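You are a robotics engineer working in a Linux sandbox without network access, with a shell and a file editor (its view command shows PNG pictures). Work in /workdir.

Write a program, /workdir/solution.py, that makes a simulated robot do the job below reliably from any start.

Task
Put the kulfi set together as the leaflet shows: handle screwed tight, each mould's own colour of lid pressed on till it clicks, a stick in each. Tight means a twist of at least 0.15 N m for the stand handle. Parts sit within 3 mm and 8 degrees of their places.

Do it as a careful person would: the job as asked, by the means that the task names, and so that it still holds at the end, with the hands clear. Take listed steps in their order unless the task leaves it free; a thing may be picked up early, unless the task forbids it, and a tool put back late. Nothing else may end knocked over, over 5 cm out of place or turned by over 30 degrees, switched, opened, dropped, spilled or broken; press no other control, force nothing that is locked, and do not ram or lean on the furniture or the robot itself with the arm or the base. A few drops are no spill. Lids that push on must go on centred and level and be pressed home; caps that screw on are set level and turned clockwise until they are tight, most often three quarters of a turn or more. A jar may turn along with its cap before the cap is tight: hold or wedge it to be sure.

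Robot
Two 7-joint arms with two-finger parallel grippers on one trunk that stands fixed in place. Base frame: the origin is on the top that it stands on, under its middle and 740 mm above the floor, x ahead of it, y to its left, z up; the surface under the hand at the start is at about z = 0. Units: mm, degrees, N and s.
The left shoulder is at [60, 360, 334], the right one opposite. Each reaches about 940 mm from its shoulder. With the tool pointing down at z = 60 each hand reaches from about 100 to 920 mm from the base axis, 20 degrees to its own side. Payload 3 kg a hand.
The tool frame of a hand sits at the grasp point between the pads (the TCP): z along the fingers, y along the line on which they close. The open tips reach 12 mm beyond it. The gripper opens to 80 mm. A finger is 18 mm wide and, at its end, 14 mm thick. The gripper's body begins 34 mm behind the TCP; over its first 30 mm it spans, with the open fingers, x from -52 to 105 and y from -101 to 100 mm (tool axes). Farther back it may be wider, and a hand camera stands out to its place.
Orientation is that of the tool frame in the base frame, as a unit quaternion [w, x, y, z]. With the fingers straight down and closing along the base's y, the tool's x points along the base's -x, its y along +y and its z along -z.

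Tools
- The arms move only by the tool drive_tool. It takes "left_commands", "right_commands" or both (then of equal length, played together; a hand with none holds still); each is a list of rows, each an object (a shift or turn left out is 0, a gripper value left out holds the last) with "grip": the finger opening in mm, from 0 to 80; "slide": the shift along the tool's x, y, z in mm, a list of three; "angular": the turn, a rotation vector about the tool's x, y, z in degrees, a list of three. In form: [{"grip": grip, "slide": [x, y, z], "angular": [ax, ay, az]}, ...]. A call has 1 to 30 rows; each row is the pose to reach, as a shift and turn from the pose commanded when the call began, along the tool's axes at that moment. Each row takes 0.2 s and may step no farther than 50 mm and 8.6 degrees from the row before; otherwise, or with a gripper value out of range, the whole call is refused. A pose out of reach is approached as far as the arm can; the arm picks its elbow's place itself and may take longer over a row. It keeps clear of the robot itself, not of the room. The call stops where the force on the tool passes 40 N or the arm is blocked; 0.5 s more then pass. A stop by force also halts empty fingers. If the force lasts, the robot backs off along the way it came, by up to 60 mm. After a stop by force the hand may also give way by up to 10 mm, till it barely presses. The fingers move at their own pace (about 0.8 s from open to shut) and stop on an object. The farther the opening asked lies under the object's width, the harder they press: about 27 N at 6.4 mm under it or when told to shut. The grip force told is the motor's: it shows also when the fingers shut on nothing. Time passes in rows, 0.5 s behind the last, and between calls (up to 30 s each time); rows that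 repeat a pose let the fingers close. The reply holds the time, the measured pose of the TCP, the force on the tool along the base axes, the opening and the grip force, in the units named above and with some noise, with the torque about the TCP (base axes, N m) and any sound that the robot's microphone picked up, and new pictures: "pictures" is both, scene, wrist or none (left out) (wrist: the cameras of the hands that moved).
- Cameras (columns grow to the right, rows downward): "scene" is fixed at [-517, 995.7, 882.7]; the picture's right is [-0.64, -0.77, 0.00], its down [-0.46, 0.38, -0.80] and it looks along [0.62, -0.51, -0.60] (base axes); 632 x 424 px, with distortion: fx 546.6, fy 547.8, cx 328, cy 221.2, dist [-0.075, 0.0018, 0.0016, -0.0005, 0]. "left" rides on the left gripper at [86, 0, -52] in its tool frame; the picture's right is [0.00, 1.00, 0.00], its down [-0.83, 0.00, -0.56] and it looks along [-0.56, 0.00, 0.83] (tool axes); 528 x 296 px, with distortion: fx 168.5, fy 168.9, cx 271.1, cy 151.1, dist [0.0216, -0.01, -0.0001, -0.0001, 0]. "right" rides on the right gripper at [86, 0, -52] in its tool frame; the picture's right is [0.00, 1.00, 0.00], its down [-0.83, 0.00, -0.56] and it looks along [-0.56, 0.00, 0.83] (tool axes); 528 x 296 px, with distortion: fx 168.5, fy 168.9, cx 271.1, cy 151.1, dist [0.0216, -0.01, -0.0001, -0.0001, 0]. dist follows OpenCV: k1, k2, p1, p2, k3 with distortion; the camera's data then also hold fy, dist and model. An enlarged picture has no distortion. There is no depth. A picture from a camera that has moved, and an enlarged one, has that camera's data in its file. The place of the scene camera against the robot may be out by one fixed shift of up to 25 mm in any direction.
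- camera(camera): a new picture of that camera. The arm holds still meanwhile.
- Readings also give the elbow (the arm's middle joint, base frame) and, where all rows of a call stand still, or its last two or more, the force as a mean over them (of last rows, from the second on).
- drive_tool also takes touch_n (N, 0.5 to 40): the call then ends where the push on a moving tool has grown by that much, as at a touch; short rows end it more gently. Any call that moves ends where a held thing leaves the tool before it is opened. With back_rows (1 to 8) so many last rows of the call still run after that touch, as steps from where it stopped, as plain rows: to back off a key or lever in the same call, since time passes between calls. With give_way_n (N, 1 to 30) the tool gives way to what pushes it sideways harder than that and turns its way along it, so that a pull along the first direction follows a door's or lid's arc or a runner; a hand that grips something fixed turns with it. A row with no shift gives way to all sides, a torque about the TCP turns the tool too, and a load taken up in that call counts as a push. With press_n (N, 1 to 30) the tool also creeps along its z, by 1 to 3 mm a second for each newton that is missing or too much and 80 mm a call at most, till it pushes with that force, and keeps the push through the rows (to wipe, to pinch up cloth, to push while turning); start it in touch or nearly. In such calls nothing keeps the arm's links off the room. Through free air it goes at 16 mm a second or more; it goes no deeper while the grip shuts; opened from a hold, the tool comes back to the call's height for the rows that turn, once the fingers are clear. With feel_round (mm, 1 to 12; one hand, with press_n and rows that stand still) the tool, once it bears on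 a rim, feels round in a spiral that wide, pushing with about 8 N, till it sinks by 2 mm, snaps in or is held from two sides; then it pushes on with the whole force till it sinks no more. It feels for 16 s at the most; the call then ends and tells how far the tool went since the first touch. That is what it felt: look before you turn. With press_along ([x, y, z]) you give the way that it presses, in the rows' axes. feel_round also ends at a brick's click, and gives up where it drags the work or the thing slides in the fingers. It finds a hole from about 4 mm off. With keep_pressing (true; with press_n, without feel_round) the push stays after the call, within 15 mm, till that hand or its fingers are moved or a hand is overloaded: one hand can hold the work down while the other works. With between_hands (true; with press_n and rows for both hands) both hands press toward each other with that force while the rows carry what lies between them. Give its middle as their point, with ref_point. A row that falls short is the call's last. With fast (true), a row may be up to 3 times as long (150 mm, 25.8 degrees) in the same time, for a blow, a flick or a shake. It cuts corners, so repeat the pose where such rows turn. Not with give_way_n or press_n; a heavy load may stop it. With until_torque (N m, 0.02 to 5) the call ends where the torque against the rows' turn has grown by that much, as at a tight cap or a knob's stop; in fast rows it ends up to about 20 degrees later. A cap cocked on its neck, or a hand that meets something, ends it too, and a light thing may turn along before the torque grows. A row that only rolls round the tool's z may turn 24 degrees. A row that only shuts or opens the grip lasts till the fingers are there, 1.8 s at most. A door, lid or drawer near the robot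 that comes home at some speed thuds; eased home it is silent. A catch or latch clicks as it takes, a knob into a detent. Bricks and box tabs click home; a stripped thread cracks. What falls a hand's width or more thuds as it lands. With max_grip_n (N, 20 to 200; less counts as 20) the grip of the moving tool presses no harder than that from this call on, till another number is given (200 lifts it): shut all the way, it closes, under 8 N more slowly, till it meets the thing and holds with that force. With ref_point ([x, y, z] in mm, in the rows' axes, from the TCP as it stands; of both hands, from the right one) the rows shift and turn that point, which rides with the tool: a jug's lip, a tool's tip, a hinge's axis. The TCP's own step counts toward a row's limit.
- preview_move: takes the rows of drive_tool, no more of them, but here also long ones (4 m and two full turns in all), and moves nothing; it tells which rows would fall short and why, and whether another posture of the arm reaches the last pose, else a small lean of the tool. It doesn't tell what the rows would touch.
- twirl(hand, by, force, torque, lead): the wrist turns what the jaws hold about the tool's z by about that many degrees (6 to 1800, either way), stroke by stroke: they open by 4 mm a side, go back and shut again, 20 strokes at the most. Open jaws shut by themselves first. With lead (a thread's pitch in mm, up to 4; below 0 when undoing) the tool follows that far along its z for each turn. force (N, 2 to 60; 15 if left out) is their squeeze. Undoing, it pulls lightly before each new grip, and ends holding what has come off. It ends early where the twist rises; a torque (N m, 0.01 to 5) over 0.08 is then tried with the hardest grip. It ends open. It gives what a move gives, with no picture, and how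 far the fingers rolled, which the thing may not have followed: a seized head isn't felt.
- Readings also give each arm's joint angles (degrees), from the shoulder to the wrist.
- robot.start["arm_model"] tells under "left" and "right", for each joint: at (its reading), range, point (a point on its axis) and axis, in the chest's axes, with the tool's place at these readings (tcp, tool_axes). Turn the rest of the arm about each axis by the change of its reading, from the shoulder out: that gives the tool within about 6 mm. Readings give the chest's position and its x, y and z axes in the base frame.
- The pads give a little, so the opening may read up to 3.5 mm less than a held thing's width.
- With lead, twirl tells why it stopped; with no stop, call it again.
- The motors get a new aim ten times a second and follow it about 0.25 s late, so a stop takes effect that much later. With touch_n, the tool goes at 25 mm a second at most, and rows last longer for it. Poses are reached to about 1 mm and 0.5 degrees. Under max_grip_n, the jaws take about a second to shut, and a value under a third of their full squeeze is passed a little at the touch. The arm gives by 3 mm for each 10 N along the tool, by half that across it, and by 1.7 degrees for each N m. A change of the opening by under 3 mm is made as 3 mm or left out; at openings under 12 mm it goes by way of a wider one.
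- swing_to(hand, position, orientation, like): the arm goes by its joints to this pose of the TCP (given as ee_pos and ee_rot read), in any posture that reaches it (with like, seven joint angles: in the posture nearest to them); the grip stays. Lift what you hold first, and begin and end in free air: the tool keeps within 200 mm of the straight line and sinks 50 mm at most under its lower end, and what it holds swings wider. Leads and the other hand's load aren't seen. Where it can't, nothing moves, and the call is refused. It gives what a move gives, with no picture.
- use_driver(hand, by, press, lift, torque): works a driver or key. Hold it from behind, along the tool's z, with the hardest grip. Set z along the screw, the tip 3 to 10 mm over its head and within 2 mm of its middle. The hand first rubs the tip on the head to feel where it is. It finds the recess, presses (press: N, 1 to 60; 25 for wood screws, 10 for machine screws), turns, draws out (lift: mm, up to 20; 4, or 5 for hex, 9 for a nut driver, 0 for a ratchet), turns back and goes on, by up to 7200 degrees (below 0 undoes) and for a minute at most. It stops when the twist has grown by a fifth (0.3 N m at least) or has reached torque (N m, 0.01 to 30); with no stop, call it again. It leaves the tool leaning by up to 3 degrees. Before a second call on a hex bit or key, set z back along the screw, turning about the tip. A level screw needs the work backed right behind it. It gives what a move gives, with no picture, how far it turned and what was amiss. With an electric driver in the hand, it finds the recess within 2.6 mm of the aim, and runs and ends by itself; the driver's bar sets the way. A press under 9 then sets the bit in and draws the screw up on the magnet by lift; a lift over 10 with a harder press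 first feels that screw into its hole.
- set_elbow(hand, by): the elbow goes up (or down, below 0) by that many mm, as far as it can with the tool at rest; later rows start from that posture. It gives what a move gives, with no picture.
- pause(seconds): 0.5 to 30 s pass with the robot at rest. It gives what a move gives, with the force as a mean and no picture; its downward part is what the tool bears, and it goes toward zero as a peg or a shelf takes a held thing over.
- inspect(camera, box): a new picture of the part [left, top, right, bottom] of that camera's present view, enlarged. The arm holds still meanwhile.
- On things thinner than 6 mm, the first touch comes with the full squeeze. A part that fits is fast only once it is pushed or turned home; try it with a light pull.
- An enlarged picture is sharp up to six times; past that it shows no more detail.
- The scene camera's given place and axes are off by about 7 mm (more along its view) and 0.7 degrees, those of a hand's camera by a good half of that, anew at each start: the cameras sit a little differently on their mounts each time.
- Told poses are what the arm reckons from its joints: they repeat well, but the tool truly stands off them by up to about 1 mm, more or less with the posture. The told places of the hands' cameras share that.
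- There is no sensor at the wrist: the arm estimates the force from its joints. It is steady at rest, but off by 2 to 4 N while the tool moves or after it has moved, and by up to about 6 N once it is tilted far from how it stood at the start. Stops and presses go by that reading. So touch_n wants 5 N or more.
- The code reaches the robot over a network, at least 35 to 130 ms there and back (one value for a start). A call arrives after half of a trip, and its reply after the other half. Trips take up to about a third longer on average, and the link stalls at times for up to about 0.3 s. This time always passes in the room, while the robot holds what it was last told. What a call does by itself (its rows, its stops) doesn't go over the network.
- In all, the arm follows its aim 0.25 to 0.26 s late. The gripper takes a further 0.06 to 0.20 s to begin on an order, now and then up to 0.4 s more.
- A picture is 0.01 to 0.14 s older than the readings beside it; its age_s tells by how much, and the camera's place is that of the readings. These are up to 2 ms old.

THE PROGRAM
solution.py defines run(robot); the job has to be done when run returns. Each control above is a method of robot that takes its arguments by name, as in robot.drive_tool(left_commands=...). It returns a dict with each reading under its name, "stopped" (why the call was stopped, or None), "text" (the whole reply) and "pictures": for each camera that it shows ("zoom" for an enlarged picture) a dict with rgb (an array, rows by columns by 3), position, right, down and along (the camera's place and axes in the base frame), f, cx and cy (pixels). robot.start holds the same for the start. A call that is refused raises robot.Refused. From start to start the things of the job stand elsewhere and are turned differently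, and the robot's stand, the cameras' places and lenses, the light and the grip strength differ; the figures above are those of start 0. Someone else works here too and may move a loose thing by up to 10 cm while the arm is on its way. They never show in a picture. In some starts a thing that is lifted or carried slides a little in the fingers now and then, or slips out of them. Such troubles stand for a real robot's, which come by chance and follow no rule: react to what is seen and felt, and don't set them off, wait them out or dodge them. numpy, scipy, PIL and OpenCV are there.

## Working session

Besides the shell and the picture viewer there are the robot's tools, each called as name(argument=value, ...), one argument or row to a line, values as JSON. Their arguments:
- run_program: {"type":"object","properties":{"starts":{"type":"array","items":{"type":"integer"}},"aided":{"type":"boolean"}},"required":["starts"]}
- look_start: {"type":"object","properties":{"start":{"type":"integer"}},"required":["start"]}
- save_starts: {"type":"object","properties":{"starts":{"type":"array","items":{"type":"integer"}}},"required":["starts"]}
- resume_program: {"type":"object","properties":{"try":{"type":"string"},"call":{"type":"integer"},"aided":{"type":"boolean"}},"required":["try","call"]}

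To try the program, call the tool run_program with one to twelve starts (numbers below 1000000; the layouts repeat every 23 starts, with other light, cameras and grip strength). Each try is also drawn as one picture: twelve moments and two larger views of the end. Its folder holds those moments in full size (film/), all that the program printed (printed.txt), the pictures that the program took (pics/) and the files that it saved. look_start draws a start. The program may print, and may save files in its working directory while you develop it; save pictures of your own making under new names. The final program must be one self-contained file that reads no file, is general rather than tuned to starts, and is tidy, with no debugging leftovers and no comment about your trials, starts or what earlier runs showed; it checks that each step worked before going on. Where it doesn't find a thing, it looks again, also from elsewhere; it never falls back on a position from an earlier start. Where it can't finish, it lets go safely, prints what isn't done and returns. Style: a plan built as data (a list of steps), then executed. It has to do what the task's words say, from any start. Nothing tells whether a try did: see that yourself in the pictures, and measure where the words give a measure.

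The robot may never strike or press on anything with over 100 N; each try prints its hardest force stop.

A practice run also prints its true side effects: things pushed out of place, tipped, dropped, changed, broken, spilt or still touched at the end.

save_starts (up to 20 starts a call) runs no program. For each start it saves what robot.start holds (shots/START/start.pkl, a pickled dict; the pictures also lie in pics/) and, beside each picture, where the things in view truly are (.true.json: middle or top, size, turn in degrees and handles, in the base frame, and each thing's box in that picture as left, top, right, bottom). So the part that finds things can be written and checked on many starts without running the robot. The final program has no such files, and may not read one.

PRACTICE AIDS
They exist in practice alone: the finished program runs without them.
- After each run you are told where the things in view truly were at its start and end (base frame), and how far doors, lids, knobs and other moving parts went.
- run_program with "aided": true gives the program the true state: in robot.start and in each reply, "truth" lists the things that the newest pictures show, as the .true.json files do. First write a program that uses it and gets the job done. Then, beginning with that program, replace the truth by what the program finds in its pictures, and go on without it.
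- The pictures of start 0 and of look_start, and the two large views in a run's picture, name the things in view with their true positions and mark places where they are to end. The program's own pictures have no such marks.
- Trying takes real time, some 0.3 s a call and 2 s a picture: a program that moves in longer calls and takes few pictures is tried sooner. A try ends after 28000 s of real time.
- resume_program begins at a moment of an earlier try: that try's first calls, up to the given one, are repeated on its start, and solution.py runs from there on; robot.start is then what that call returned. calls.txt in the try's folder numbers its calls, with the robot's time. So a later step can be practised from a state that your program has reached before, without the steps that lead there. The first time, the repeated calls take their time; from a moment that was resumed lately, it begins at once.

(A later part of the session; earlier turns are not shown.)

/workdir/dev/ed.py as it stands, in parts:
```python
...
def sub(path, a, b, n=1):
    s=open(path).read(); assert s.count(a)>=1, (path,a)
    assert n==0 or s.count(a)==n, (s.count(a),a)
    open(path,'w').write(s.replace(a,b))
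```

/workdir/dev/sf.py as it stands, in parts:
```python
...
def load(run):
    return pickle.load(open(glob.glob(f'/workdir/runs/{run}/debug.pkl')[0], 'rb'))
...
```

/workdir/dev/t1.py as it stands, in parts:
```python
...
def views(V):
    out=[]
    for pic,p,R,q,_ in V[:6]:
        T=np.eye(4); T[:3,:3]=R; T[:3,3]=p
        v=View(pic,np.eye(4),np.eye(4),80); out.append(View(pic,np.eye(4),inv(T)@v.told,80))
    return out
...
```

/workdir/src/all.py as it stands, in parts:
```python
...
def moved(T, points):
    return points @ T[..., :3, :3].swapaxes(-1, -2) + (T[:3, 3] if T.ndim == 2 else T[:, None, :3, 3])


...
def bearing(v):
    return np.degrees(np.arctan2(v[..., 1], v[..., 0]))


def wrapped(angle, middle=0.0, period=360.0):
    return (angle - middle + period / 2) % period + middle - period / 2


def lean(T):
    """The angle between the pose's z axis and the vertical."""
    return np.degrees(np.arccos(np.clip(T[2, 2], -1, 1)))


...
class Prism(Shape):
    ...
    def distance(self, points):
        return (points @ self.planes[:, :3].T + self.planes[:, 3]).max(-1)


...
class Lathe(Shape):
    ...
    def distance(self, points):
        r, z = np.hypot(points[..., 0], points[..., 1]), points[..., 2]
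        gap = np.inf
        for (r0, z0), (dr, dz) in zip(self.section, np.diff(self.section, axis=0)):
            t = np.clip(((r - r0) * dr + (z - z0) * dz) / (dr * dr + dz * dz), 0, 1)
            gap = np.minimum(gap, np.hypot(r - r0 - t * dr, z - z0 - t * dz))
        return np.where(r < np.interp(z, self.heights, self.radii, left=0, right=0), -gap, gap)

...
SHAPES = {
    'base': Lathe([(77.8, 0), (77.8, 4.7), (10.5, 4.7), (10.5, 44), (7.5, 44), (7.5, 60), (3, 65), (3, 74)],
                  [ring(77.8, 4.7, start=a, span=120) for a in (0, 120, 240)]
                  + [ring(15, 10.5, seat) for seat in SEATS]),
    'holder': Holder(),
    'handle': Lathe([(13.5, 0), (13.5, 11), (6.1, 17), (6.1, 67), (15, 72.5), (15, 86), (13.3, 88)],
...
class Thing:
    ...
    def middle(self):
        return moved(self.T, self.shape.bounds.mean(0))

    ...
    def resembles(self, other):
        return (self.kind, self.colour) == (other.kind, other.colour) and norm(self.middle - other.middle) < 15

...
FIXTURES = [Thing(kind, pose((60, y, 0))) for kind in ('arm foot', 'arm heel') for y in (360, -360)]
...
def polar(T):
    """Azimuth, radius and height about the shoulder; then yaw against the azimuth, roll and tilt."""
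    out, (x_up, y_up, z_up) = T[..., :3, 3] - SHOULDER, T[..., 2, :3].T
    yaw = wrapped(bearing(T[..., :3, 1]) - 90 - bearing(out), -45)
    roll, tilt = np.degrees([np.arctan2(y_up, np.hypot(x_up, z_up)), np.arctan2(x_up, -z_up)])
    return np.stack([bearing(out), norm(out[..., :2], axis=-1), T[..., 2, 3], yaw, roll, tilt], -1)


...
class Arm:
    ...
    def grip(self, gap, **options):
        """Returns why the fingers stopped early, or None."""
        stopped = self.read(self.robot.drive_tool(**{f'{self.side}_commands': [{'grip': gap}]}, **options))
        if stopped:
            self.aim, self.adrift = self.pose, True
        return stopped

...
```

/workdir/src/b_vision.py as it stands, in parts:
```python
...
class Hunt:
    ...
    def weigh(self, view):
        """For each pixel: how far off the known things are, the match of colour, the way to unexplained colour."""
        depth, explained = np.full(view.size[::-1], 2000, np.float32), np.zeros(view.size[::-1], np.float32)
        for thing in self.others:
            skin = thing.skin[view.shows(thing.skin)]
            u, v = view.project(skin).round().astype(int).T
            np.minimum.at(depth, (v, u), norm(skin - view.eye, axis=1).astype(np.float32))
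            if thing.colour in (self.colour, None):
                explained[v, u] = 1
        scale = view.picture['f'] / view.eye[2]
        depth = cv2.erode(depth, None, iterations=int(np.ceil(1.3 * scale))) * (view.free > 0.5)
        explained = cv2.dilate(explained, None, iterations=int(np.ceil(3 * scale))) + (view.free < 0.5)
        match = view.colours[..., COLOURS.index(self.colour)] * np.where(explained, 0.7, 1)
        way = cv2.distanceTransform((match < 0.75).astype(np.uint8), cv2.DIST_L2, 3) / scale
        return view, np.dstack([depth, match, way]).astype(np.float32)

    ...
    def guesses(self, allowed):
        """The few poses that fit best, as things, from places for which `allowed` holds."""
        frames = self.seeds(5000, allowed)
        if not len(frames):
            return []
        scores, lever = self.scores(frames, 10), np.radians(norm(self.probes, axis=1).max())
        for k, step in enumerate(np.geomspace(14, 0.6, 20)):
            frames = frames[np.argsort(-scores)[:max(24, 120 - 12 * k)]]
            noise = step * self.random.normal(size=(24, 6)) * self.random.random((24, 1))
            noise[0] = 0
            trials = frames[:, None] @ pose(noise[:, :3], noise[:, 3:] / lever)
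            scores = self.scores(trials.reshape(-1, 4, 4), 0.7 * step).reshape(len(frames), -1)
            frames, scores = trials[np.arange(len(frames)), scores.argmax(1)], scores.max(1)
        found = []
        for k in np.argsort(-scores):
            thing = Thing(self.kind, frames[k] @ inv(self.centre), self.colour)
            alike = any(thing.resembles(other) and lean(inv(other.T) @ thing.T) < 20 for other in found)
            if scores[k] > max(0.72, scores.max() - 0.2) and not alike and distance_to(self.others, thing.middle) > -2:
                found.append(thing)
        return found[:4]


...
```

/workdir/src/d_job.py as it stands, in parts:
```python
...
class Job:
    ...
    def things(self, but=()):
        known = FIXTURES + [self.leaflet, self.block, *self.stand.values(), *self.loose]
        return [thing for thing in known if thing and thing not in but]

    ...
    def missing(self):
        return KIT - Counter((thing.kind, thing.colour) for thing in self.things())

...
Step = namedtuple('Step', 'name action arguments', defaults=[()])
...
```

```bash
cd /workdir && sed -n 360,700p src/d_job.py
```

```text
                            yield way

        self.measure_load()
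        way = self.go(itertools.chain(ways(True), ways(False)), 30)
        arm.descend(way.T, 18, way.rise or -10)
        self.check_load()
        thing.T = way.T @ arm.hold
        self.loose.append(thing)
        self.let_go(arm.width + 12)

    def fetch(self, kind, colour, target, supports=()):
        """Take up a part so that it can be fitted at the target, by way of free spots if need be. Strays come first."""
        arm, self.leads = self.arm, [Thing(kind, target, colour)]
        for _ in range(6):
            room, ways = Room(self.things(but=supports)), []

            @functools.lru_cache(None)
            def cost_of_fitting(grip):
                placings = [] if grip.moves else self.placings(room, kind, inv(grip.T), grip.width, target)
                return placings[0].cost if placings else DETOUR * (1 + max(1, grip.moves))

            for thing in self.loose:
                if (thing.kind, thing.colour) == (kind, colour):
                    ways += [way._replace(cost=way.cost + cost_of_fitting(way.grip) + 9 * DETOUR * thing.stands)
                             for way in self.grasps(thing)]
            if not ways:
                raise Trouble(f'no {self.leads[0]} can be taken')
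            way = self.pick(ranked(ways))
            if not way.grip.moves and self.placings(Room(self.things(but=supports)), kind, arm.hold, arm.width, target):
                return
            self.set_down()
        raise Trouble(f'the {self.leads[0]} cannot be brought to its place')

    def line_up(self, target, supports, measure):
        """Hold the load over its place and measure both. Returns the hand's pose that puts it there, and its rise."""
        arm, kind = self.arm, self.arm.load.kind
        part = PARTS[kind]
        for _ in range(3):
            ways = self.placings(Room(self.things(but=supports)), kind, arm.hold, arm.width, target())
            if kind == 'handle':
                ways.sort(key=lambda way: abs(polar(way.T)[3] - 50))
            way = self.go(ways, part.hover)
            self.measure_load()
            measure()
            goal = target() @ way.turn @ inv(arm.hold)
            if lean(inv(way.T) @ goal) < 3 and norm((goal - way.T)[:3, 3]) < 8:
                return goal, way.rise
        raise Trouble(f'the {arm.load} does not stay put in the fingers')

    def bring(self, target, supports, measure):
        """Carry the load over its place and lower it till it rests there. Returns the hand's pose for that place."""
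        arm, thing = self.arm, self.arm.load
        part = PARTS[thing.kind]
        for nudge in NUDGES:
            goal, rise = self.line_up(target, supports, measure)
            goal = pose(moved(spin(bearing(goal[:3, 1]) - 90), np.array(nudge)) * (3 if part.slack else 1.2)) @ goal
            arm.move(raised(goal, part.hover))
            height = arm.descend(goal, part.entry, rise or -7)
            self.check_load()
            if part.rests[0] < height < part.rests[1]:
                return goal
            arm.move(raised(goal, max(part.hover, height + 15)), 20)
        raise Trouble(f'the {thing} does not go into its place')

    def leave(self, key, target):
        """Let go of the load in its place on the stand, and rise."""
        self.stand[key], self.arm.load.T = self.arm.load, target
        self.let_go(self.arm.width + 7)

    def confirm(self, key, sway=0.0):
        """See that a part stands where it was left."""
        thing = self.stand[key]
        frame, before = pose((*thing.place[:2], 92)), thing.T
        seen = self.measure(self.arm.look_at([thing]), thing, (3, 3, 0, sway, sway, 0),
                            (1.5, 1.5, 0.7, sway + 0.4, sway + 0.4, 0.01), frame)
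        if not seen or norm((inv(frame) @ thing.T @ inv(before) @ frame)[:3, 3]) > 3.5:
            del self.stand[key]
            raise Trouble(f'the {thing} is not in its place')

    # ---- the steps

    def park_right_arm(self):
        arm = Arm(self.robot, 'right')
        for goal in (np.r_[arm.aim[:2, 3], 430], np.array([295, -275, 700])):
            way = goal - arm.aim[:3, 3]
            arm.follow(pose(np.outer(eased(norm(way) / 45), way)) @ arm.aim)

    def find_parts(self):
        self.survey()
        if not (self.leaflet and self.block and self.stand):
            raise Trouble('the leaflet, the sticks or the base is not to be seen')

    def calibrate(self):
        """Learn how the camera sits on the hand, from the holder seen from several sides."""
        arm, sightings = self.arm, []
        holder = next((thing for thing in self.loose if thing.kind == 'holder'), None)
        if not holder:
            raise Trouble('the holder is not to be seen')
        for distance, yaws in ((320, (0, -25, 25)), (220, (60, 40)), (220, (0, -20, 20)), (220, (-75, -55, -95)),
                               (220, (-140, -120))):
            self.look_over(holder.place, distance, yaws)
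            view = arm.look_at([holder], 16)
            if not self.measure(view, holder, (12, 12, 0, 0, 0, 4), (9, 9, 4, 1, 1, 4)):
                raise Trouble('the holder is not where it was')
            sightings.append((view, holder.T))
            holder.T = upright(raised(holder.T, -holder.place[2]))
        if np.ptp([T[:2, 3] for _, T in sightings], axis=0).max() > 14:
            raise Trouble('the holder was moved')
        arm.mount = solve_mount(sightings)
        self.overview = Overview([View(old.picture, arm.mount, arm.in_hand, old.gap) for old in self.overview.views])
        self.take_stock()
        if not (self.leaflet and self.block and self.stand):
            raise Trouble('the leaflet, the sticks or the base is not to be seen')
        self.calibrated = True

    def work_spot(self, least, wanted):
        """The best place for the stand at `least` so far from the arm, and the loose things in the way there."""
        start = self.stand['base'].place
        movable = [thing for thing in self.loose if thing.kind != 'stick']
        points = self.overview.points(2)[::2, ::2].reshape(-1, 3)
        radius = norm((points - SHOULDER)[:, :2], axis=1)
        keep = (radius > least) & (radius < 515) & (self.overview.bare(150)[::2, ::2].ravel() > 0.3)
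        keep &= norm(points - start, axis=1) < 400
        points, radius = points[keep], radius[keep]
        ways = start + (0, 0, 2) + np.linspace(0.2, 1, 17)[:, None, None] * (points - start) * (1, 1, 0)
        blocked = np.array([t.distance(ways).min(0) < (83 if t.kind == 'holder' else 93) for t in movable])
        cost = 60 * blocked.sum(0) + 0.03 * norm(points - start, axis=1) + 0.2 * np.maximum(0, wanted - radius)
        cost += 0.6 * np.maximum(0, 150 - self.leaflet.distance(points))
        cost += sum(0.4 * np.maximum(0, (125 if t.kind == 'lid' else 105) - t.distance(points))
                    for t in self.loose if t.kind != 'holder')
        for thing in self.things(but=[*self.stand.values(), *movable]):
            cost += 1000 * (thing.distance(ways).min(0) < min(88, thing.distance(start + (0, 0, 2)) - 1))
        best = cost.argmin()
        return points[best] * (1, 1, 0), [thing for thing, hit in zip(movable, blocked[:, best]) if hit]

    def slide_stand(self, least, wanted):
        """Slide the stand, by its post or its hub, to where the hand can work on it."""
        arm, base = self.arm, self.stand['base']
        top = self.stand.get('holder', base)
        self.look_over_stand()
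        if norm((base.place - SHOULDER)[:2]) > wanted:
            return
        spot, in_the_way = self.work_spot(least, wanted)
        for thing in in_the_way:
            self.pick([way for way in self.grasps(thing) if way.grip.moves <= 1])
            self.set_down(avoid=np.linspace(base.place, spot, 9))
        room = Room(self.things(but=[base, top]))

        def share_of_way(T):
            steps = pose(np.outer(np.linspace(0.1, 1, 10), (spot - base.place) * (1, 1, 0))) @ T
            reach = np.minimum(leeway(steps), leeway(raised(steps, HOVER)))
            return np.cumprod((room.floor(steps, hand_skin(44))[1] < 0) & (reach > 0)).mean()

        for _ in range(4):
            if norm((spot - base.place)[:2]) < 8:
                return
            ways = [way._replace(cost=way.cost - 10 * share_of_way(way.T)) for way in self.grasps(top, [base])[:30]]
            way = self.take_hold(ranked(ways), lambda thing: self.measure_stand(arm.look_at([thing]), 6, 4))
            shift, before = (spot - base.place) * (1, 1, 0) * share_of_way(arm.aim), arm.pose
            stopped = arm.drive(pose(np.outer(eased(norm(shift) / 14), shift)) @ raised(arm.aim, 1))
            for thing in {base, top}:
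                thing.T = pose((arm.pose - before)[:3, 3] * (1, 1, 0)) @ thing.T
            self.let_go(way.grip.width + 12)
            if stopped:
                raise Trouble(f'the stand does not slide: {stopped}')
            self.look_over_stand()
        raise Trouble('the stand does not get to the work spot')

    def seat_holder(self):
        base = self.stand['base']
        if 'holder' not in self.stand:
            self.look_over_stand()
            target = raised(base.T, HOLDER_ON_BASE)
            self.fetch('holder', 'white', target, [base])
            self.bring(lambda: target, [base], lambda: None)
            self.leave('holder', target)
        self.look_over_stand()

    def turn_handle(self, most=360):
        """One clockwise stroke, pressing so that the stand holds still. Returns whether it took a firm twist."""
        arm, handle = self.arm, self.stand['handle']
        start, axis = arm.aim, pose(handle.place)
        arm.follow(raised(start, -np.array([2, 4.5, PRESS])))
        rest, stroke = arm.twist, min(most, polar(start)[3] + 160)
        angles = stroke * eased(stroke / (8.3 if stroke > 60 else 3))
        stopped = arm.drive(raised(axis @ spin(-angles) @ inv(axis) @ start, -PRESS - angles / 360), until_torque=0.33)
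        firm = 'torque' in stopped if stopped else arm.twist - rest > 0.22
        self.turned += polar(start)[3] - polar(arm.pose)[3]
        if not stopped:
            arm.follow([raised(arm.aim, PRESS)])
        height = max(HANDLE_HOME, HANDLE_ON_STUD - self.turned / 360)
        handle.T = raised(self.stand['holder'].T, height - HOLDER_ON_BASE)
        self.let_go(42, 35)
        return firm

    def start_handle(self):
        arm, holder = self.arm, self.stand['holder']

        def target():
            return raised(holder.T, HANDLE_ON_STUD - HOLDER_ON_BASE)

        if 'handle' not in self.stand:
            self.fetch('handle', 'black', target(), [holder])
            self.bring(target, [holder], lambda: self.measure_stand(arm.look_at([holder]), 6, 3))
            self.stand['handle'], arm.load = arm.load, None
            self.turn_handle()

    def tighten_handle(self):
        """Turn till a stroke takes a firm twist, and a short one after it does so again."""
        arm, holder, handle = self.arm, self.stand['holder'], self.stand['handle']
        yaw, firm = bearing(handle.place - SHOULDER) + 68, 0
        for _ in range(16):
            self.go([Way(0, hand_pose(handle.place + 82 * UP, yaw))], 35)
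            self.open_to(42)
            self.measure_stand(arm.look_at([holder, handle]), 6, 30)
            if firm == 2:
                break
            goal = hand_pose(handle.place + 82 * UP, yaw)
            arm.follow(sweep(arm.aim, raised(goal, 20)) + [raised(goal, height) for height in (12, 5, 0)])
            if arm.grip(0, max_grip_n=PARTS['handle'].force) or not arm.holds(30):
                raise Trouble('the fingers missed the handle')
            firm = firm + 1 if self.turn_handle(20 if firm else 360) else 0
        else:
            raise Trouble('the handle does not get tight')
        holder.T = holder.T @ spin(60 * round((self.leaflet.heading - 90 - holder.heading) / 60))

    def put_mould(self, seat):
        holder = self.stand['holder']

        def target():
            return holder.T @ pose(SEATS[seat] + (MOULD_ON_BASE - HOLDER_ON_BASE) * UP)

        if ('mould', seat) not in self.stand:
            self.fetch('mould', PATTERN[seat], target())
            self.bring(target, (), lambda: self.measure_stand(self.arm.look_at([holder]), 6, 3))
            self.leave(('mould', seat), target())
        self.confirm(('mould', seat))

    def put_on(self, kind, colour, support, height, supports):
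        """Bring a lid or a stick to its place on the part that takes it. Returns the hand's pose and the part's."""
        def target():
            return pose(support.top + (height - support.shape.height) * UP)

        def measure():
            if not self.measure(self.arm.look_at([support]), support, (4, 4, 0, 0, 0, 0),
                                (2, 2, 0.4, 0.2, 0.2, 0.01), pose(support.top)):
                raise Trouble('the stand is not where it was')

        self.fetch(kind, colour, target(), supports)
        return self.bring(target, supports, measure), target()

    def put_lid(self, seat):
        arm, mould, clicks = self.arm, self.stand['mould', seat], self.arm.clicks
        if ('lid', seat) in self.stand:
            return
        goal, target = self.put_on('lid', PATTERN[seat], mould, LID_ON_MOULD, [mould])
        for force in (20, 28):
            if arm.clicks == clicks:
                arm.push_down(goal, arm.aim[2, 3] - goal[2, 3] - np.arange(1, 17), force)
        if arm.clicks == clicks:
            arm.move(raised(goal, HOVER), 20)
            raise Trouble('the lid does not click')
        self.leave(('lid', seat), target)

    def put_stick(self, seat):
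        if ('stick', seat) not in self.stand:
            _, target = self.put_on('stick', 'wood', self.stand['lid', seat], STICK_IN_LID, ())
            self.leave(('stick', seat), target)
        self.confirm(('stick', seat), sway=4)

    def stand_back(self):
        self.go(Way(0, from_polar(station)) for station in STATIONS[1:])

    # ---- when things go wrong

    def free_the_hand(self):
        """Put down what is in the fingers, or open them if they carry nothing, and rise."""
        arm = self.arm
        if arm.load:
            arm.grip(0)
        if arm.load and arm.holds(arm.width):
            arm.drive(sweep(arm.aim, raised(arm.aim, 15), 12))
            self.set_down()
        else:
            arm.load = None
            arm.grip(min(80, arm.gap + 10))
        arm.drive(sweep(arm.aim, raised(arm.aim, np.clip(230 - arm.aim[2, 3], 0, 90))))

    def recover(self):
        self.free_the_hand()
        self.survey()
        if self.calibrated:
            self.look_over_stand()

    def give_up(self):
        for action in (self.free_the_hand, self.stand_back):
            try:
                action()
            except (Trouble, self.robot.Refused) as trouble:
                print(trouble)


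# ------------------------------------------------------------------------------------- the plan

Step = namedtuple('Step', 'name action arguments', defaults=[()])
PLAN = [
    Step('lift the right arm out of the way', Job.park_right_arm),
    Step('find the parts', Job.find_parts),
    Step('calibrate the camera', Job.calibrate),
    Step('slide the base clear of the arm', Job.slide_stand, (200, 220)),
    Step('seat the holder on the base', Job.seat_holder),
    Step('slide the stand into easy reach', Job.slide_stand, (365, 385)),
    Step('start the handle on its stud', Job.start_handle),
    Step('screw the handle tight', Job.tighten_handle),
    *[Step(f'stand a {colour} mould in seat {k + 1}', Job.put_mould, (k,)) for k, colour in enumerate(PATTERN)],
    *[Step(f'press a {colour} lid on mould {k + 1}', Job.put_lid, (k,)) for k, colour in enumerate(PATTERN)],
    *[Step(f'put a stick in lid {k + 1}', Job.put_stick, (k,)) for k in range(6)],
    Step('take the hand clear', Job.stand_back),
]
TRIES = 8


def run(robot):
    job, to_do, failures = Job(robot), list(PLAN), 0
    while to_do and failures < TRIES:
        step = to_do[0]
        try:
            if failures:
                job.recover()
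            step.action(job, *step.arguments)
            to_do, failures = to_do[1:], 0
        except (Trouble, robot.Refused) as trouble:
            print(f'{step.name}: {trouble}')
            failures += 1
    if to_do:
        job.give_up()
        print('Not done: ' + '; '.join(step.name for step in to_do))
    else:
        print('The kulfi set is put together.')
```

```bash
cd /workdir && cat dev/dbg.py dev/sf.py dev/ed.py v/h3.py; cat dev/last dev/show dev/show2
```

```text
# ======== development diagnostics
import re, pickle, time, traceback
np.set_printoptions(precision=1, suppress=True, linewidth=220)
_log = open('log.txt', 'w'); _state = dict(t=0, n=0, truth=None, cpu=time.process_time()); _fits = []
_print = print
def log(*a): _log.write(f"{_state['t']:.0f} " + ' '.join(str(x) for x in a) + '\n'); _log.flush()
def print(*a): log('PRINT', *a); _print(*[str(x)[:160] for x in a])
_NAME = {'base':'kulfi stand base','holder':'mould holder','mould':'kulfi mould','lid':'mould lid','handle':'stand handle','stick':'bamboo stick'}
class _Robot:
    def __init__(s, r): s._r = r; s.start = r.start; s.Refused = r.Refused
    def __getattr__(s, name):
        f = getattr(s._r, name)
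        def call(**kw):
            try: r = f(**kw)
            except s.Refused as e: log('REFUSED', name, e); raise
            _state['n'] += 1; _state['t'] = r.get('time_s', _state['t'])
            if name in ('camera', 'inspect'): _state['truth'] = r.get('truth')
            heard = [l for l in r['text'].split('\n') if l.startswith('heard')]
            if r.get('stopped') or heard: log(f"  #{_state['n']} stop", re.sub(r'stopped in | .left hand.|the force on the tool changed by as much as was asked.*', '', str(r.get('stopped')))[:120], heard, 'z', r['left_ee_pos'][2], 'F', r['left_force'], 'gap', r['left_finger_gap'])
            elif name == 'drive_tool' and norm(r['left_force']) > 9: log(f"  #{_state['n']} force", r['left_force'], 'twist', r['left_wrist_torque'][2], 'grip', r['left_grasp_force'], 'z', r['left_ee_pos'][2])
            if name == 'preview_move' and 'fall short' in r['text']: log('  preview', r['text'][:260].replace('\n', ' '))
            return r
        return call
def _truth(th):
    T = _state['truth']
    if not T or th.kind not in _NAME: return ''
    c = moved(th.T, th.shape.bounds.mean(0)); T = [t for t in T if t['name'] == _NAME[th.kind]]
    if not T: return ''
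    t = min(T, key=lambda t: norm(t['centre'] - c))
    if norm(t['centre'] - c) > 25: return ''
    return f"| err {c - t['centre']} tilt {t['tilt']}" + (f" yaw {wrapped(bearing(th.T[:3,0]) - t['yaw'], 0, 60):.1f}" if th.kind in ('base', 'holder') else '')
_fit = fit
def fit(view, things, others, frame, search, spread):
    T0 = [t.T for t in things]; q = _fit(view, things, others, frame, search, spread)
    d = inv(frame) @ things[0].T @ inv(T0[0]) @ frame; k = len(_fits)
    _fits.append(dict(n=_state['n'], picture=view.picture, camera=view.camera, hand=view.hand, gap=view.gap, things=[(t.kind, T, t.colour) for t, T in zip(things, T0)], after=[t.T for t in things], others=[(t.kind, t.T) for t in others], frame=frame, search=search, spread=spread, q=q))
    log(f"  fit{k} #{_state['n']} {things[0]} q={q:.2f} d={d[:3,3]} {Rotation.from_matrix(d[:3,:3]).as_rotvec(degrees=True)} {_truth(things[0])}")
    return q
def _wrap(cls, name, text):
    f = getattr(cls, name)
    def g(self, *a, **k):
        r = f(self, *a, **k); log(' ', name, text(self, r, *a)); return r
    setattr(cls, name, g)
_wrap(Job, 'go', lambda s, r, *a: f"{polar(r).round().astype(int)} q={np.round(s.arm.joints).astype(int)} e{s.arm.elbow:.0f} off={s.arm.pose[:3,3]-s.arm.aim[:3,3]}")
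_wrap(Job, 'set_down', lambda s, r, *a: f'{s.loose[-1]} at {s.loose[-1].middle} lean {lean(s.loose[-1].T):.0f}')
_wrap(Job, 'lower', lambda s, r, *a: f'{r:.1f}')
_wrap(Job, 'take_hold', lambda s, r, th, *a: f'{th} at {th.place} gap {s.arm.gap}')
_wrap(Job, 'turn_handle', lambda s, r, *a: f'stop {r} turned {s.turned:.0f}')
_wrap(Job, 'work_spot', lambda s, r, *a: f'{r[0]} {[str(t) for t in r[1]]} leaflet {s.leaflet.distance(r[0]):.0f}')
_wrap(Job, 'calibrate', lambda s, r, *a: f"{s.arm.mount[:3,3]} {Rotation.from_matrix(s.arm.mount[:3,:3]).as_rotvec(degrees=True).round(2).tolist()}")
_stocks = []
def _stock(s, r, *a):
    _stocks.append(dict(n=_state['n'], views=[(v.picture, v.gap) for v in s.overview.views], mount=s.arm.mount, in_hand=s.arm.in_hand, things=[(t.kind, t.T, t.colour) for t in s.things()]))
    return f'missing {r} ' + ' '.join(f"{t.kind[0]}{(t.colour or '-')[0]}({t.middle[0]:.0f},{t.middle[1]:.0f}{',L' if lean(t.T) > 30 else ''})" for t in s.things()[len(FIXTURES):] if (t not in a[0] and t not in s.stand.values() if a and a[0] else t.kind != 'stick'))
_wrap(Job, 'take_stock', _stock)
def _step(step):
    def action(job, *a):
        log(f"STEP #{_state['n']}", step.name, f"cpu {time.process_time() - _state['cpu']:.0f}"); return step.action(job, *a)
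    return Step(step.name, action, step.arguments)
PLAN = [_step(s) for s in PLAN][:STOP_AFTER]
_run = run
if SKIP:
    def _run(robot):
        job = Job(robot); dirty = False
        for step in PLAN:
            for k in range(3):
                try:
                    if dirty: job.recover()
                    dirty = False; step.action(job, *step.arguments); break
                except (Trouble, robot.Refused) as trouble:
                    log('TROUBLE', step.name, trouble); dirty = True
                except KeyError as e:
                    log('SKIPPED', e); break
            else:
                print('FAILED', step.name)
                if not step.name.startswith(('stand', 'press', 'put')): return
def run(robot):
    try: _run(_Robot(robot))
    except Exception: log(traceback.format_exc()); raise
    finally: pickle.dump(dict(fits=_fits, stocks=_stocks), open('debug.pkl', 'wb'))
"""sf.py out cols size run:k[,k..] ...  -> overlay of fits (before: red, after: green)"""
import sys, pickle, glob, time, numpy as np, cv2
sys.path.insert(0, '/workdir/src')
from all import *
np.set_printoptions(precision=1, suppress=True, linewidth=220)
def load(run):
    return pickle.load(open(glob.glob(f'/workdir/runs/{run}/debug.pkl')[0], 'rb'))
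def mkview(f):
    v = View(f['picture'], np.eye(4), np.eye(4), f['gap'], f.get('table')); v.camera, v.hand = f['camera'], f['hand']; return v
def overlay(v, things, others=(), sc=1.0, cols=((0, 0, 255), (0, 160, 0), (255, 0, 0), (255, 0, 255), (0, 0, 0))):
    im = cv2.resize(np.ascontiguousarray(v.picture['rgb'][..., ::-1]), None, fx=sc, fy=sc, interpolation=cv2.INTER_CUBIC)
    for col, th in zip(cols, things):
        p, n = v.outline(th, others)
        for u in v.project(p): cv2.circle(im, tuple(((u + .5) * sc * 16 - 8).round().astype(int)), 16 if col[1] else 10, col, -1, cv2.LINE_AA, 4)
    return im
def montage(ims, cols):
    h = max(i.shape[0] for i in ims); w = max(i.shape[1] for i in ims); M = np.zeros((-(-len(ims) // cols) * h, min(cols, len(ims)) * w, 3), np.uint8)
    for k, i in enumerate(ims): M[k // cols * h:k // cols * h + i.shape[0], k % cols * w:k % cols * w + i.shape[1]] = i
    return M
if __name__ == '__main__':
    ims = []; cols = int(sys.argv[2]); size = int(sys.argv[3])
    for a in sys.argv[4:]:
        run, ks = a.split(':'); D = load(run)
        for k in ks.split(','):
            f = D['fits'][int(k.rstrip('n'))]; kind, T, colour = f['thing']
            for w in f['views']:
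                im = overlay(mkview(w), [] if k.endswith('n') else [Thing(kind, T, colour), Thing(kind, f['after'], colour)], [Thing(k, T) for k, T in f['others']], size / 528)
                cv2.putText(im, f"{run}:{k} q={f['q']:.2f}", (3, 14), 0, 0.45, (0, 0, 0), 1); ims.append(im)
    cv2.imwrite(sys.argv[1], montage(ims, cols))
A,B,C,D=['/workdir/src/'+f for f in('a_geometry.py','b_vision.py','c_arm.py','d_job.py')]
G='/workdir/dev/dbg.py'
def sub(path, a, b, n=1):
    s=open(path).read(); assert s.count(a)>=1, (path,a)
    assert n==0 or s.count(a)==n, (s.count(a),a)
    open(path,'w').write(s.replace(a,b))
import sys; sys.path.insert(0,'/workdir/dev')
from sf import *
for run in ('020_start19','020_start1'):
    D=load(run)
    last=None
    for k,S in enumerate(D['stocks']):
        if len(S['views'])!=6 or S['n']==last or k<2: continue
        last=S['n']
        views=[View(p,S['mount'],S['in_hand'],g) for p,g in S['views']]
        O=Overview(views)
        th=[Thing(*t) for t in S['things']]
        # drop strays from the list: lying things and lids off their original places
        first=[Thing(*t) for t in D['stocks'][1]['things']]
        keep=[t for t in th if t.place[2]>5 and lean(t.T)<10 or t.kind not in('lid','stick') or any(t.resembles(o) for o in first)]
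        strays=[t for t in th if t not in keep]
        miss=KIT-Counter((t.kind,t.colour) for t in keep)
        print(run,k,S['n'],dict(miss),[(str(t),t.middle,round(lean(t.T)),round(t.heading)) for t in strays])
        leaflet=[t for t in th if t.kind=='leaflet'][0]
        for kind,colour in miss:
            t0=time.time()
            g=Hunt(kind,colour,views,keep).guesses(lambda p:(norm((p-SHOULDER)[:,:2],axis=1)<800)&(leaflet.distance(p)>0)&O.on_table(p))
            print('    ',kind,colour,f'{time.time()-t0:.1f}s',[(t.middle,round(lean(t.T)),round(t.heading)) for t in g])
ls -d /workdir/runs/* | tail -1
#!/bin/bash
d=$(/workdir/dev/last); sed -E 's/"left joints allow[^"]*",? ?//' $d/log.txt | cut -c1-${1:-420}; tail -1 $d/calls.txt; echo $d
#!/bin/bash
/workdir/dev/show 300 | sed -E 's/tilt 0 //; s/ \{\}//; s/left p=//; s/stop=None \[\]//; s/   truth//; s/ +/ /g; s/\.0([],])/\1/g; s/ q=\[[^]]*\]//; s/\(left hand\)//; s/; the comm.*//' | awk '/^t=/{printf "\n%s",$0;next}{printf " | %s",$0}' | sed 's/stand handle/H/; s/kulfi stand base/B/'
```

```bash
cd /workdir && cat > /tmp/e.py <<'EOF'
import sys; sys.path.insert(0,'/workdir/dev')
from ed import *
sub(B, "cv2.DIST_L2, 3) / scale", "cv2.DIST_L2, 3).clip(0, 999) / scale")
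sub(B, "thing.resembles(other) and lean(inv(other.T) @ thing.T) < 20 for other in found", "thing.resembles(other) and abs(thing.T[:3, 2] @ other.T[:3, 2]) > 0.94 for other in found")
EOF
python3 /tmp/e.py
cat > dev/dbg.py <<'EOF'


# ======== development diagnostics
import re, pickle, time, traceback
np.set_printoptions(precision=1, suppress=True, linewidth=220)
_log = open('log.txt', 'w'); _state = dict(t=0, n=0, truth=None, cpu=time.process_time(), own=0.0, worst=0); _fits = []; _stocks = []; _exams = []
_print = print
def log(*a): _log.write(f"{_state['t']:.0f} " + ' '.join(str(x) for x in a) + '\n'); _log.flush()
def print(*a): log('PRINT', *a); _print(*[str(x)[:160] for x in a])
_NAME = {'base':'kulfi stand base','holder':'mould holder','mould':'kulfi mould','lid':'mould lid','handle':'stand handle','stick':'bamboo stick'}
class _Robot:
    def __init__(s, r): s._r = r; s.start = r.start; s.Refused = r.Refused; s.last = time.process_time()
    def __getattr__(s, name):
        f = getattr(s._r, name)
        def call(**kw):
            think = time.process_time() - s.last; _state['own'] += think
            if think > 6: log(f'  think {think:.0f}s before', name)
            try: r = f(**kw)
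            except s.Refused as e: log('REFUSED', name, e); raise
            finally: s.last = time.process_time()
            _state['n'] += 1; _state['t'] = r.get('time_s', _state['t'])
            if name in ('camera', 'inspect'): _state['truth'] = r.get('truth')
            heard = [l for l in r['text'].split('\n') if l.startswith('heard')]
            if r.get('stopped') or heard: log(f"  #{_state['n']} stop", re.sub(r'stopped in | .left hand.|the force on the tool changed by as much as was asked.*', '', str(r.get('stopped')))[:120], heard, 'z', r['left_ee_pos'][2], 'F', r['left_force'], 'gap', r['left_finger_gap'])
            elif name == 'drive_tool' and norm(r['left_force']) > 9: log(f"  #{_state['n']} force", r['left_force'], 'twist', r['left_wrist_torque'][2], 'grip', r['left_grasp_force'], 'z', r['left_ee_pos'][2])
            if name == 'preview_move' and 'fall short' in r['text']: log('  preview', r['text'][:200].replace('\n', ' '))
            return r
        return call
def _truth(kind, T):
    L = _state['truth']
    if not L or kind not in _NAME: return ''
    c = moved(T, SHAPES[kind].bounds.mean(0)); L = [t for t in L if t['name'] == _NAME[kind]]
    if not L: return ''
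    t = min(L, key=lambda t: norm(t['centre'] - c))
    if norm(t['centre'] - c) > 25: return ''
    return f"| err {c - t['centre']} tilt {t['tilt']}/{lean(T):.0f}" + (f" yaw {wrapped(bearing(T[:3,0]) - t['yaw'], 0, 60):.1f}" if kind in ('base', 'holder') else '')
def _pack(v): return dict(picture=v.picture, gap=v.gap, table=v.table, camera=v.camera, hand=v.hand)
def _say(t): return f"{t} {t.middle.round().astype(int)} lean {lean(t.T):.0f}" if t else 'None'
_fit = fit
def fit(views, thing, others, frame, search, spread):
    T0 = thing.T; q, T = _fit(views, thing, others, frame, search, spread)
    d = inv(frame) @ T @ inv(T0) @ frame; k = len(_fits)
    _fits.append(dict(n=_state['n'], views=[_pack(v) for v in views], thing=(thing.kind, T0, thing.colour), after=T, others=[(t.kind, t.T) for t in others], frame=frame, search=search, spread=spread, q=q))
    log(f"  fit{k} #{_state['n']} {thing} q={q:.2f} d={d[:3,3]} {Rotation.from_matrix(d[:3,:3]).as_rotvec(degrees=True)} {_truth(thing.kind, T)}")
    return q, T
_identify = identify
def identify(guess, views, others):
    _exams.append(dict(n=_state['n'], guess=(guess.kind, guess.T, guess.colour), views=[_pack(v) for v in views], others=[(t.kind, t.T, t.colour) for t in others], truth=_state['truth']))
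    r = _identify(guess, views, others); log(f'  identify{len(_exams) - 1}', _say(guess), len(views), 'views ->', _say(r)); return r
def _wrap(cls, name, text):
    f = getattr(cls, name)
    def g(self, *a, **k):
        r = f(self, *a, **k); log(' ', name, text(self, r, *a)); return r
    setattr(cls, name, g)
_wrap(Job, 'go', lambda s, r, *a: f"{polar(r.T).round().astype(int)} cost {r.cost:.1f} rise {r.rise:.1f} q={np.round(s.arm.joints).astype(int)} e{s.arm.elbow:.0f}")
_wrap(Job, 'set_down', lambda s, r, *a: _say(s.loose[-1]))
_wrap(Arm, 'descend', lambda s, r, *a: f'{r:.1f}')
_wrap(Job, 'take_hold', lambda s, r, *a: f'{_say(r.thing)} gap {s.arm.gap} moves {r.grip.moves}')
_wrap(Job, 'turn_handle', lambda s, r, *a: f'firm {r} turned {s.turned:.0f}')
_wrap(Job, 'work_spot', lambda s, r, *a: f'{r[0]} {[str(t) for t in r[1]]} leaflet {s.leaflet.distance(r[0]):.0f}')
_wrap(Job, 'calibrate', lambda s, r, *a: f"{s.arm.mount[:3,3]} {Rotation.from_matrix(s.arm.mount[:3,:3]).as_rotvec(degrees=True).round(2).tolist()}")
def _stock(s, r, *a):
    _stocks.append(dict(n=_state['n'], views=[(v.picture, v.gap) for v in s.overview.views], mount=s.arm.mount, in_hand=s.arm.in_hand, things=[(t.kind, t.T, t.colour) for t in s.things()], truth=_state['truth']))
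    return f'{len(_stocks) - 1} missing {dict(s.missing())} ' + ' '.join(f"{t.kind[0]}{(t.colour or '-')[0]}({t.middle[0]:.0f},{t.middle[1]:.0f}{',L' if lean(t.T) > 30 else ''})" for t in s.things()[len(FIXTURES):] if t.kind != 'stick' and (t not in s.stand.values() or t.kind == 'base'))
_wrap(Job, 'take_stock', _stock); _wrap(Job, 'check_stock', _stock)
def _step(step):
    def action(job, *a):
        log(f"STEP #{_state['n']}", step.name, f"cpu {_state['own']:.0f}"); return step.action(job, *a)
    return Step(step.name, action, step.arguments)
if 'SCENARIO' in globals(): PLAN = SCENARIO(PLAN)
PLAN = [_step(s) for s in PLAN][:STOP_AFTER]
_run = run
def run(robot):
    try: _run(_Robot(robot))
    except Exception: log(traceback.format_exc()); raise
    finally: pickle.dump(dict(fits=_fits, stocks=_stocks, exams=_exams), open('debug.pkl', 'wb'))
EOF
cat > dev/build <<'EOF'
#!/bin/bash
# build final | build [steps] [scenario file]
cd /workdir; cat src/a_geometry.py src/b_vision.py src/c_arm.py src/d_job.py > src/all.py
if [ "$1" = final ]; then cp src/all.py solution.py; else (cat src/all.py; echo "STOP_AFTER = ${1:-99}"; [ -n "$2" ] && cat $2; cat dev/dbg.py) > solution.py; fi
python3 -m py_compile solution.py && wc -l src/all.py
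EOF
dev/build; cat dev/st.py | head -60; cat shots/0/pics/000_scene.true.json | head -c 1500; ls shots/0 shots/0/pics; ls runs/016_start0
```

```text
1592 src/all.py
"""st.py run[:k] ... replay take_stock on the stored views, listing the guesses"""
import sys; sys.path.insert(0,'/workdir/dev')
from sf import *
import time
np.set_printoptions(precision=0,suppress=True,linewidth=220)
for a in sys.argv[1:]:
    run,k=a.split(':'); S=load(run)['stocks'][int(k)]
    views=[View(p,S['mount'],S['in_hand'],g) for p,g in S['views']]
    t=time.time(); O=Overview(views)
    taken=[Thing(k,T,c) for k,T,c in S['things'] if k not in('mould','lid','handle','holder') or T[2,3]>3]
    for kind,st,h in SEARCHES[3:]:
        for col in {c for k,c in KIT if k==kind}:
            g=sorted(O.guesses(kind,col,st,h,taken),key=lambda g:-g[0])[:3]
            if g: print(kind,col,'lying' if len(st)>1 else '',[(round(float(l),2),*th.middle[:2].round().astype(int).tolist(),round(heading(th))) for l,th in g])
    print(a,time.time()-t)
{"time_s": 0.0, "things": [{"name": "kulfi stand base", "centre": [261.0, 387.0, 37.0], "size": [158.0, 158.0, 74.0], "yaw": -85.0, "tilt": 0, "foot_top_z": [0.0, 74.0], "box": [282, 247, 348, 294]}, {"name": "mould holder", "centre": [452.0, 387.0, 11.0], "size": [172.0, 157.0, 22.0], "yaw": -84.0, "tilt": 0, "foot_top_z": [0.0, 22.0], "box": [236, 213, 301, 254]}, {"name": "kulfi mould", "centre": [273.0, 545.0, 43.0], "size": [38.0, 38.0, 85.0], "yaw": -53.0, "tilt": 0, "foot_top_z": [0.0, 85.0], "box": [245, 264, 263, 303]}, {"name": "kulfi mould", "centre": [390.0, 527.0, 43.0], "size": [38.0, 38.0, 85.0], "yaw": -71.0, "tilt": 0, "foot_top_z": [0.0, 85.0], "box": [223, 236, 241, 272]}, {"name": "bamboo stick", "centre": [106.0, 197.0, 67.0], "size": [6.0, 6.0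, 125.0], "yaw": -103.0, "tilt": 0, "foot_top_z": [4.0, 129.0], "box": [417, 226, 424, 259]}, {"name": "kulfi mould", "centre": [240.0, 625.0, 43.0], "size": [38.0, 38.0, 85.0], "yaw": -78.0, "tilt": 0, "foot_top_z": [0.0, 85.0], "box": [221, 289, 240, 329]}, {"name": "bamboo stick", "centre": [98.0, 164.0, 67.0], "size": [6.0, 6.0, 125.0], "yaw": -103.0, "tilt": 0, "foot_top_z": [4.0, 129.0], "box": [429, 221, 436, 254]}, {"name": "kulfi mould", "centre": [382.0, 637.0, 43.0], "size": [38.0, 38.0, 85.0], "yaw": -92.0, "tilt": 0, "foot_top_z": [0.0, 85.0], "box": [182, 258, 201, 295]}, {"name": "bamboo stick", "centre": [90.0, 131.0, 67.0], "size": [6.0, 6.0, 125.0], "yaw": -103.0, "tilt": 0, "foot_top_z": [4.0, 129shots/0:
pics
start.pkl

shots/0/pics:
000_left.json
000_left.png
000_left.true.json
000_right.json
000_right.png
000_right.true.json
000_scene.json
000_scene.png
000_scene.true.json
calls.txt
film
film.png
log.txt
pics
printed.txt
solution.py
views.pkl
```

```bash
cd /workdir && python3 - <<'EOF'
import json,collections
for n in (0,1,2,7,13,22):
    T=json.load(open(f'shots/{n}/pics/000_scene.true.json'))['things']
    print(n,dict(collections.Counter(t['name'] for t in T)))
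T=json.load(open(f'shots/0/pics/000_scene.true.json'))['things']
for t in T:
    if 'stick' not in t['name'] or 'block' in t['name']:
        if 'mould' not in t['name']: print(t)
import pickle
V=pickle.load(open('runs/016_start0/views.pkl','rb'))
print(type(V), V.keys() if isinstance(V,dict) else (len(V),type(V[0])))
S=pickle.load(open('shots/0/start.pkl','rb'))
print(S.keys()); print(S['pictures']['left'].keys()); print(S['arm_model']['left'])
D=pickle.load(open('runs/020_start1/debug.pkl','rb'))
for k,T,c in D['stocks'][1]['things']:
    if k in('leaflet','block'): print(k,T.round(2))
EOF
cat dev/ranges.py | head -40; cat v/c1.py | head -60
```

```text
0 {'kulfi stand base': 1, 'mould holder': 1, 'kulfi mould': 6, 'bamboo stick': 5, 'stand handle': 1, 'mould lid': 2}
1 {'kulfi stand base': 1, 'mould holder': 1, 'kulfi mould': 4, 'bamboo stick': 6, 'mould lid': 4}
2 {'kulfi stand base': 1, 'mould holder': 1, 'kulfi mould': 6, 'bamboo stick': 6, 'stand handle': 1, 'mould lid': 1}
7 {'kulfi stand base': 1, 'mould holder': 1, 'kulfi mould': 5, 'bamboo stick': 6, 'mould lid': 3}
13 {'kulfi stand base': 1, 'mould holder': 1, 'kulfi mould': 5, 'bamboo stick': 6, 'mould lid': 3}
22 {'kulfi stand base': 1, 'mould holder': 1, 'kulfi mould': 6, 'bamboo stick': 6, 'mould lid': 2}
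{'name': 'kulfi stand base', 'centre': [261.0, 387.0, 37.0], 'size': [158.0, 158.0, 74.0], 'yaw': -85.0, 'tilt': 0, 'foot_top_z': [0.0, 74.0], 'box': [282, 247, 348, 294]}
{'name': 'stand handle', 'centre': [171.0, 535.0, 44.0], 'size': [30.0, 30.0, 88.0], 'yaw': -50.0, 'tilt': 0, 'foot_top_z': [0.0, 88.0], 'box': [278, 288, 294, 327]}
<class 'list'> (7, <class 'tuple'>)
dict_keys(['stopped', 'text', 'time_s', 'left_ee_pos', 'left_ee_rot', 'left_force', 'left_wrist_torque', 'left_finger_gap', 'left_grasp_force', 'left_joint angles', 'left_elbow', 'right_ee_pos', 'right_ee_rot', 'right_force', 'right_wrist_torque', 'right_finger_gap', 'right_grasp_force', 'right_joint angles', 'right_elbow', 'chest position', 'chest axes', 'pictures', 'arm_model'])
dict_keys(['position', 'right', 'down', 'along', 'f', 'cx', 'cy', 'fy', 'dist', 'model', 'age_s', 'rgb'])
{'at': [-31.03, -25.32, 2.47, 152.81, 1.34, 52.58, -29.61], 'range': [[-164.0, 164.0], [-99.0, 99.0], [-164.0, 164.0], [6.0, 174.0], [-164.0, 164.0], [-33.0, 179.0], [-209.0, 119.0]], 'point': [[60.0, 360.0, 0.0], [60.0, 360.0, 0.0], [-55.8, 290.3, 285.7], [9.9, 325.7, 320.9], [319.3, 499.3, 152.6], [319.3, 499.3, 152.6], [395.7, 542.7, 45.4]], 'axis': [[0.0, 0.0, -1.0], [-0.5154, 0.8569, 0.0], [0.3664, 0.2204, -0.904], [-0.4816, 0.8762, 0.0184], [-0.6897, -0.3919, 0.6089], [-0.4941, 0.8694, -0.0001], [0.0012, 0.0009, 1.0]], 'slides': [False, False, False, False, False, False, False], 'tcp': [395.6, 542.6, -54.6], 'tool_axes': [[-1.0, 0.0, 0.0012], [0.0, 1.0, -0.0009], [-0.0012, -0.0009, -1.0]]}
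leaflet [[  1.   0.   0. 579.]
 [  0.   1.   0. 222.]
 [  0.   0.   1.   0.]
 [  0.   0.   0.   1.]]
block [[  0.16  -0.99   0.   141.  ]
 [  0.99   0.16   0.    54.  ]
 [  0.     0.     1.     0.  ]
 [  0.     0.     0.     1.  ]]
import json, collections, numpy as np
R=collections.defaultdict(list)
for s in range(23):
    T={}
    for c in ('scene','left','right'):
        for t in json.load(open(f'shots/{s}/pics/000_{c}.true.json'))['things']:
            T[(t['name'],tuple(t['centre']))]=t
    for (n,c),t in T.items(): R[n].append(list(c)+[t['yaw']])
    o=''
    for n in ('kulfi stand base','mould holder','stand handle'):
        o+=' '+n.split()[-1]+str([(t['centre'][:2],t['yaw']) for (m,c),t in T.items() if m==n])
    st=sorted([c[:2] for (m,c),t in T.items() if m=='bamboo stick'],key=lambda c:c[1])
    print(s,o,st[:1],st[-1:],len(st))
for n,v in R.items():
    v=np.array(v); print(n,len(v),v.min(0),v.max(0))
import sys; sys.path.insert(0,'/workdir/dev')
from sf import *
ims=[]
for run,ks in (('020_start1',[(99,'wood'),(118,'wood'),(85,'yellow')]),('020_start5',[(91,'wood'),(65,'yellow'),(17,'black'),(61,'green'),(41,'pink'),(30,'white')])):
    D=load(run); S=D['stocks'][0]; O=Overview([View(p,S['mount'],S['in_hand'],g) for p,g in S['views']]); print(O.table)
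    for k,c in ks:
        v=mkview(D['fits'][k]); m=colour_maps(v.image,O.table)[...,COLOURS.index(c)]
        a=v.picture['rgb'][...,::-1]; b=np.dstack([m*255]*3).astype(np.uint8)
        ims.append(cv2.resize(np.hstack([a,b]),None,fx=.5,fy=.5))
cv2.imwrite('v/a.png',montage(ims,3))
```

```bash
cd /workdir && cat dev/sv.py | head -40; ls runs/015_start2 runs/015_start14; python3 - <<'EOF'
import pickle
V=pickle.load(open('runs/016_start0/views.pkl','rb'))
print([type(x) for x in V[0]]); print([ (list(x.keys()) if isinstance(x,dict) else x) for x in V[1]][:3])
EOF
```

```text
import pickle,glob,numpy as np,cv2
def load():
    D={}
    for d in sorted(glob.glob('/workdir/runs/01[56]_start*')):
        D[int(d.split('start')[1])]=pickle.load(open(d+'/views.pkl','rb'))
    return D
def things(V):
    T={}
    for v in V:
        t=v[4]; t=t['things'] if isinstance(t,dict) else t
        for x in t: T[(x['name'],tuple(x['centre']))]=x
    return list(T.values())
def project(pic,P):
    v=P-pic['position']; z=v@pic['along']; x=v@pic['right']/z; y=v@pic['down']/z
    if 'dist' in pic:
        k1,k2,p1,p2,k3=pic['dist']; r2=x*x+y*y; g=1+k1*r2+k2*r2**2+k3*r2**3
        x,y=x*g+2*p1*x*y+p2*(r2+2*x*x),y*g+p1*(r2+2*y*y)+2*p2*x*y
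    return np.stack([pic['f']*x+pic['cx'],pic.get('fy',pic['f'])*y+pic['cy']],-1)
runs/015_start14:
calls.txt
film
film.png
log.txt
pics
printed.txt
solution.py
views.pkl

runs/015_start2:
calls.txt
film
film.png
log.txt
pics
printed.txt
solution.py
views.pkl
[<class 'dict'>, <class 'numpy.ndarray'>, <class 'numpy.ndarray'>, <class 'numpy.ndarray'>, <class 'list'>]
[['position', 'right', 'down', 'along', 'f', 'cx', 'cy', 'fy', 'dist', 'model', 'age_s', 'rgb'], array([422.6, 529. , 320. ]), array([[-8.75312199e-01, -4.23283428e-01, -2.33794125e-01],
       [-4.09061732e-01,  9.05997228e-01, -1.08800374e-01],
       [ 2.57870225e-01,  4.01934887e-04, -9.66179479e-01]])]
```

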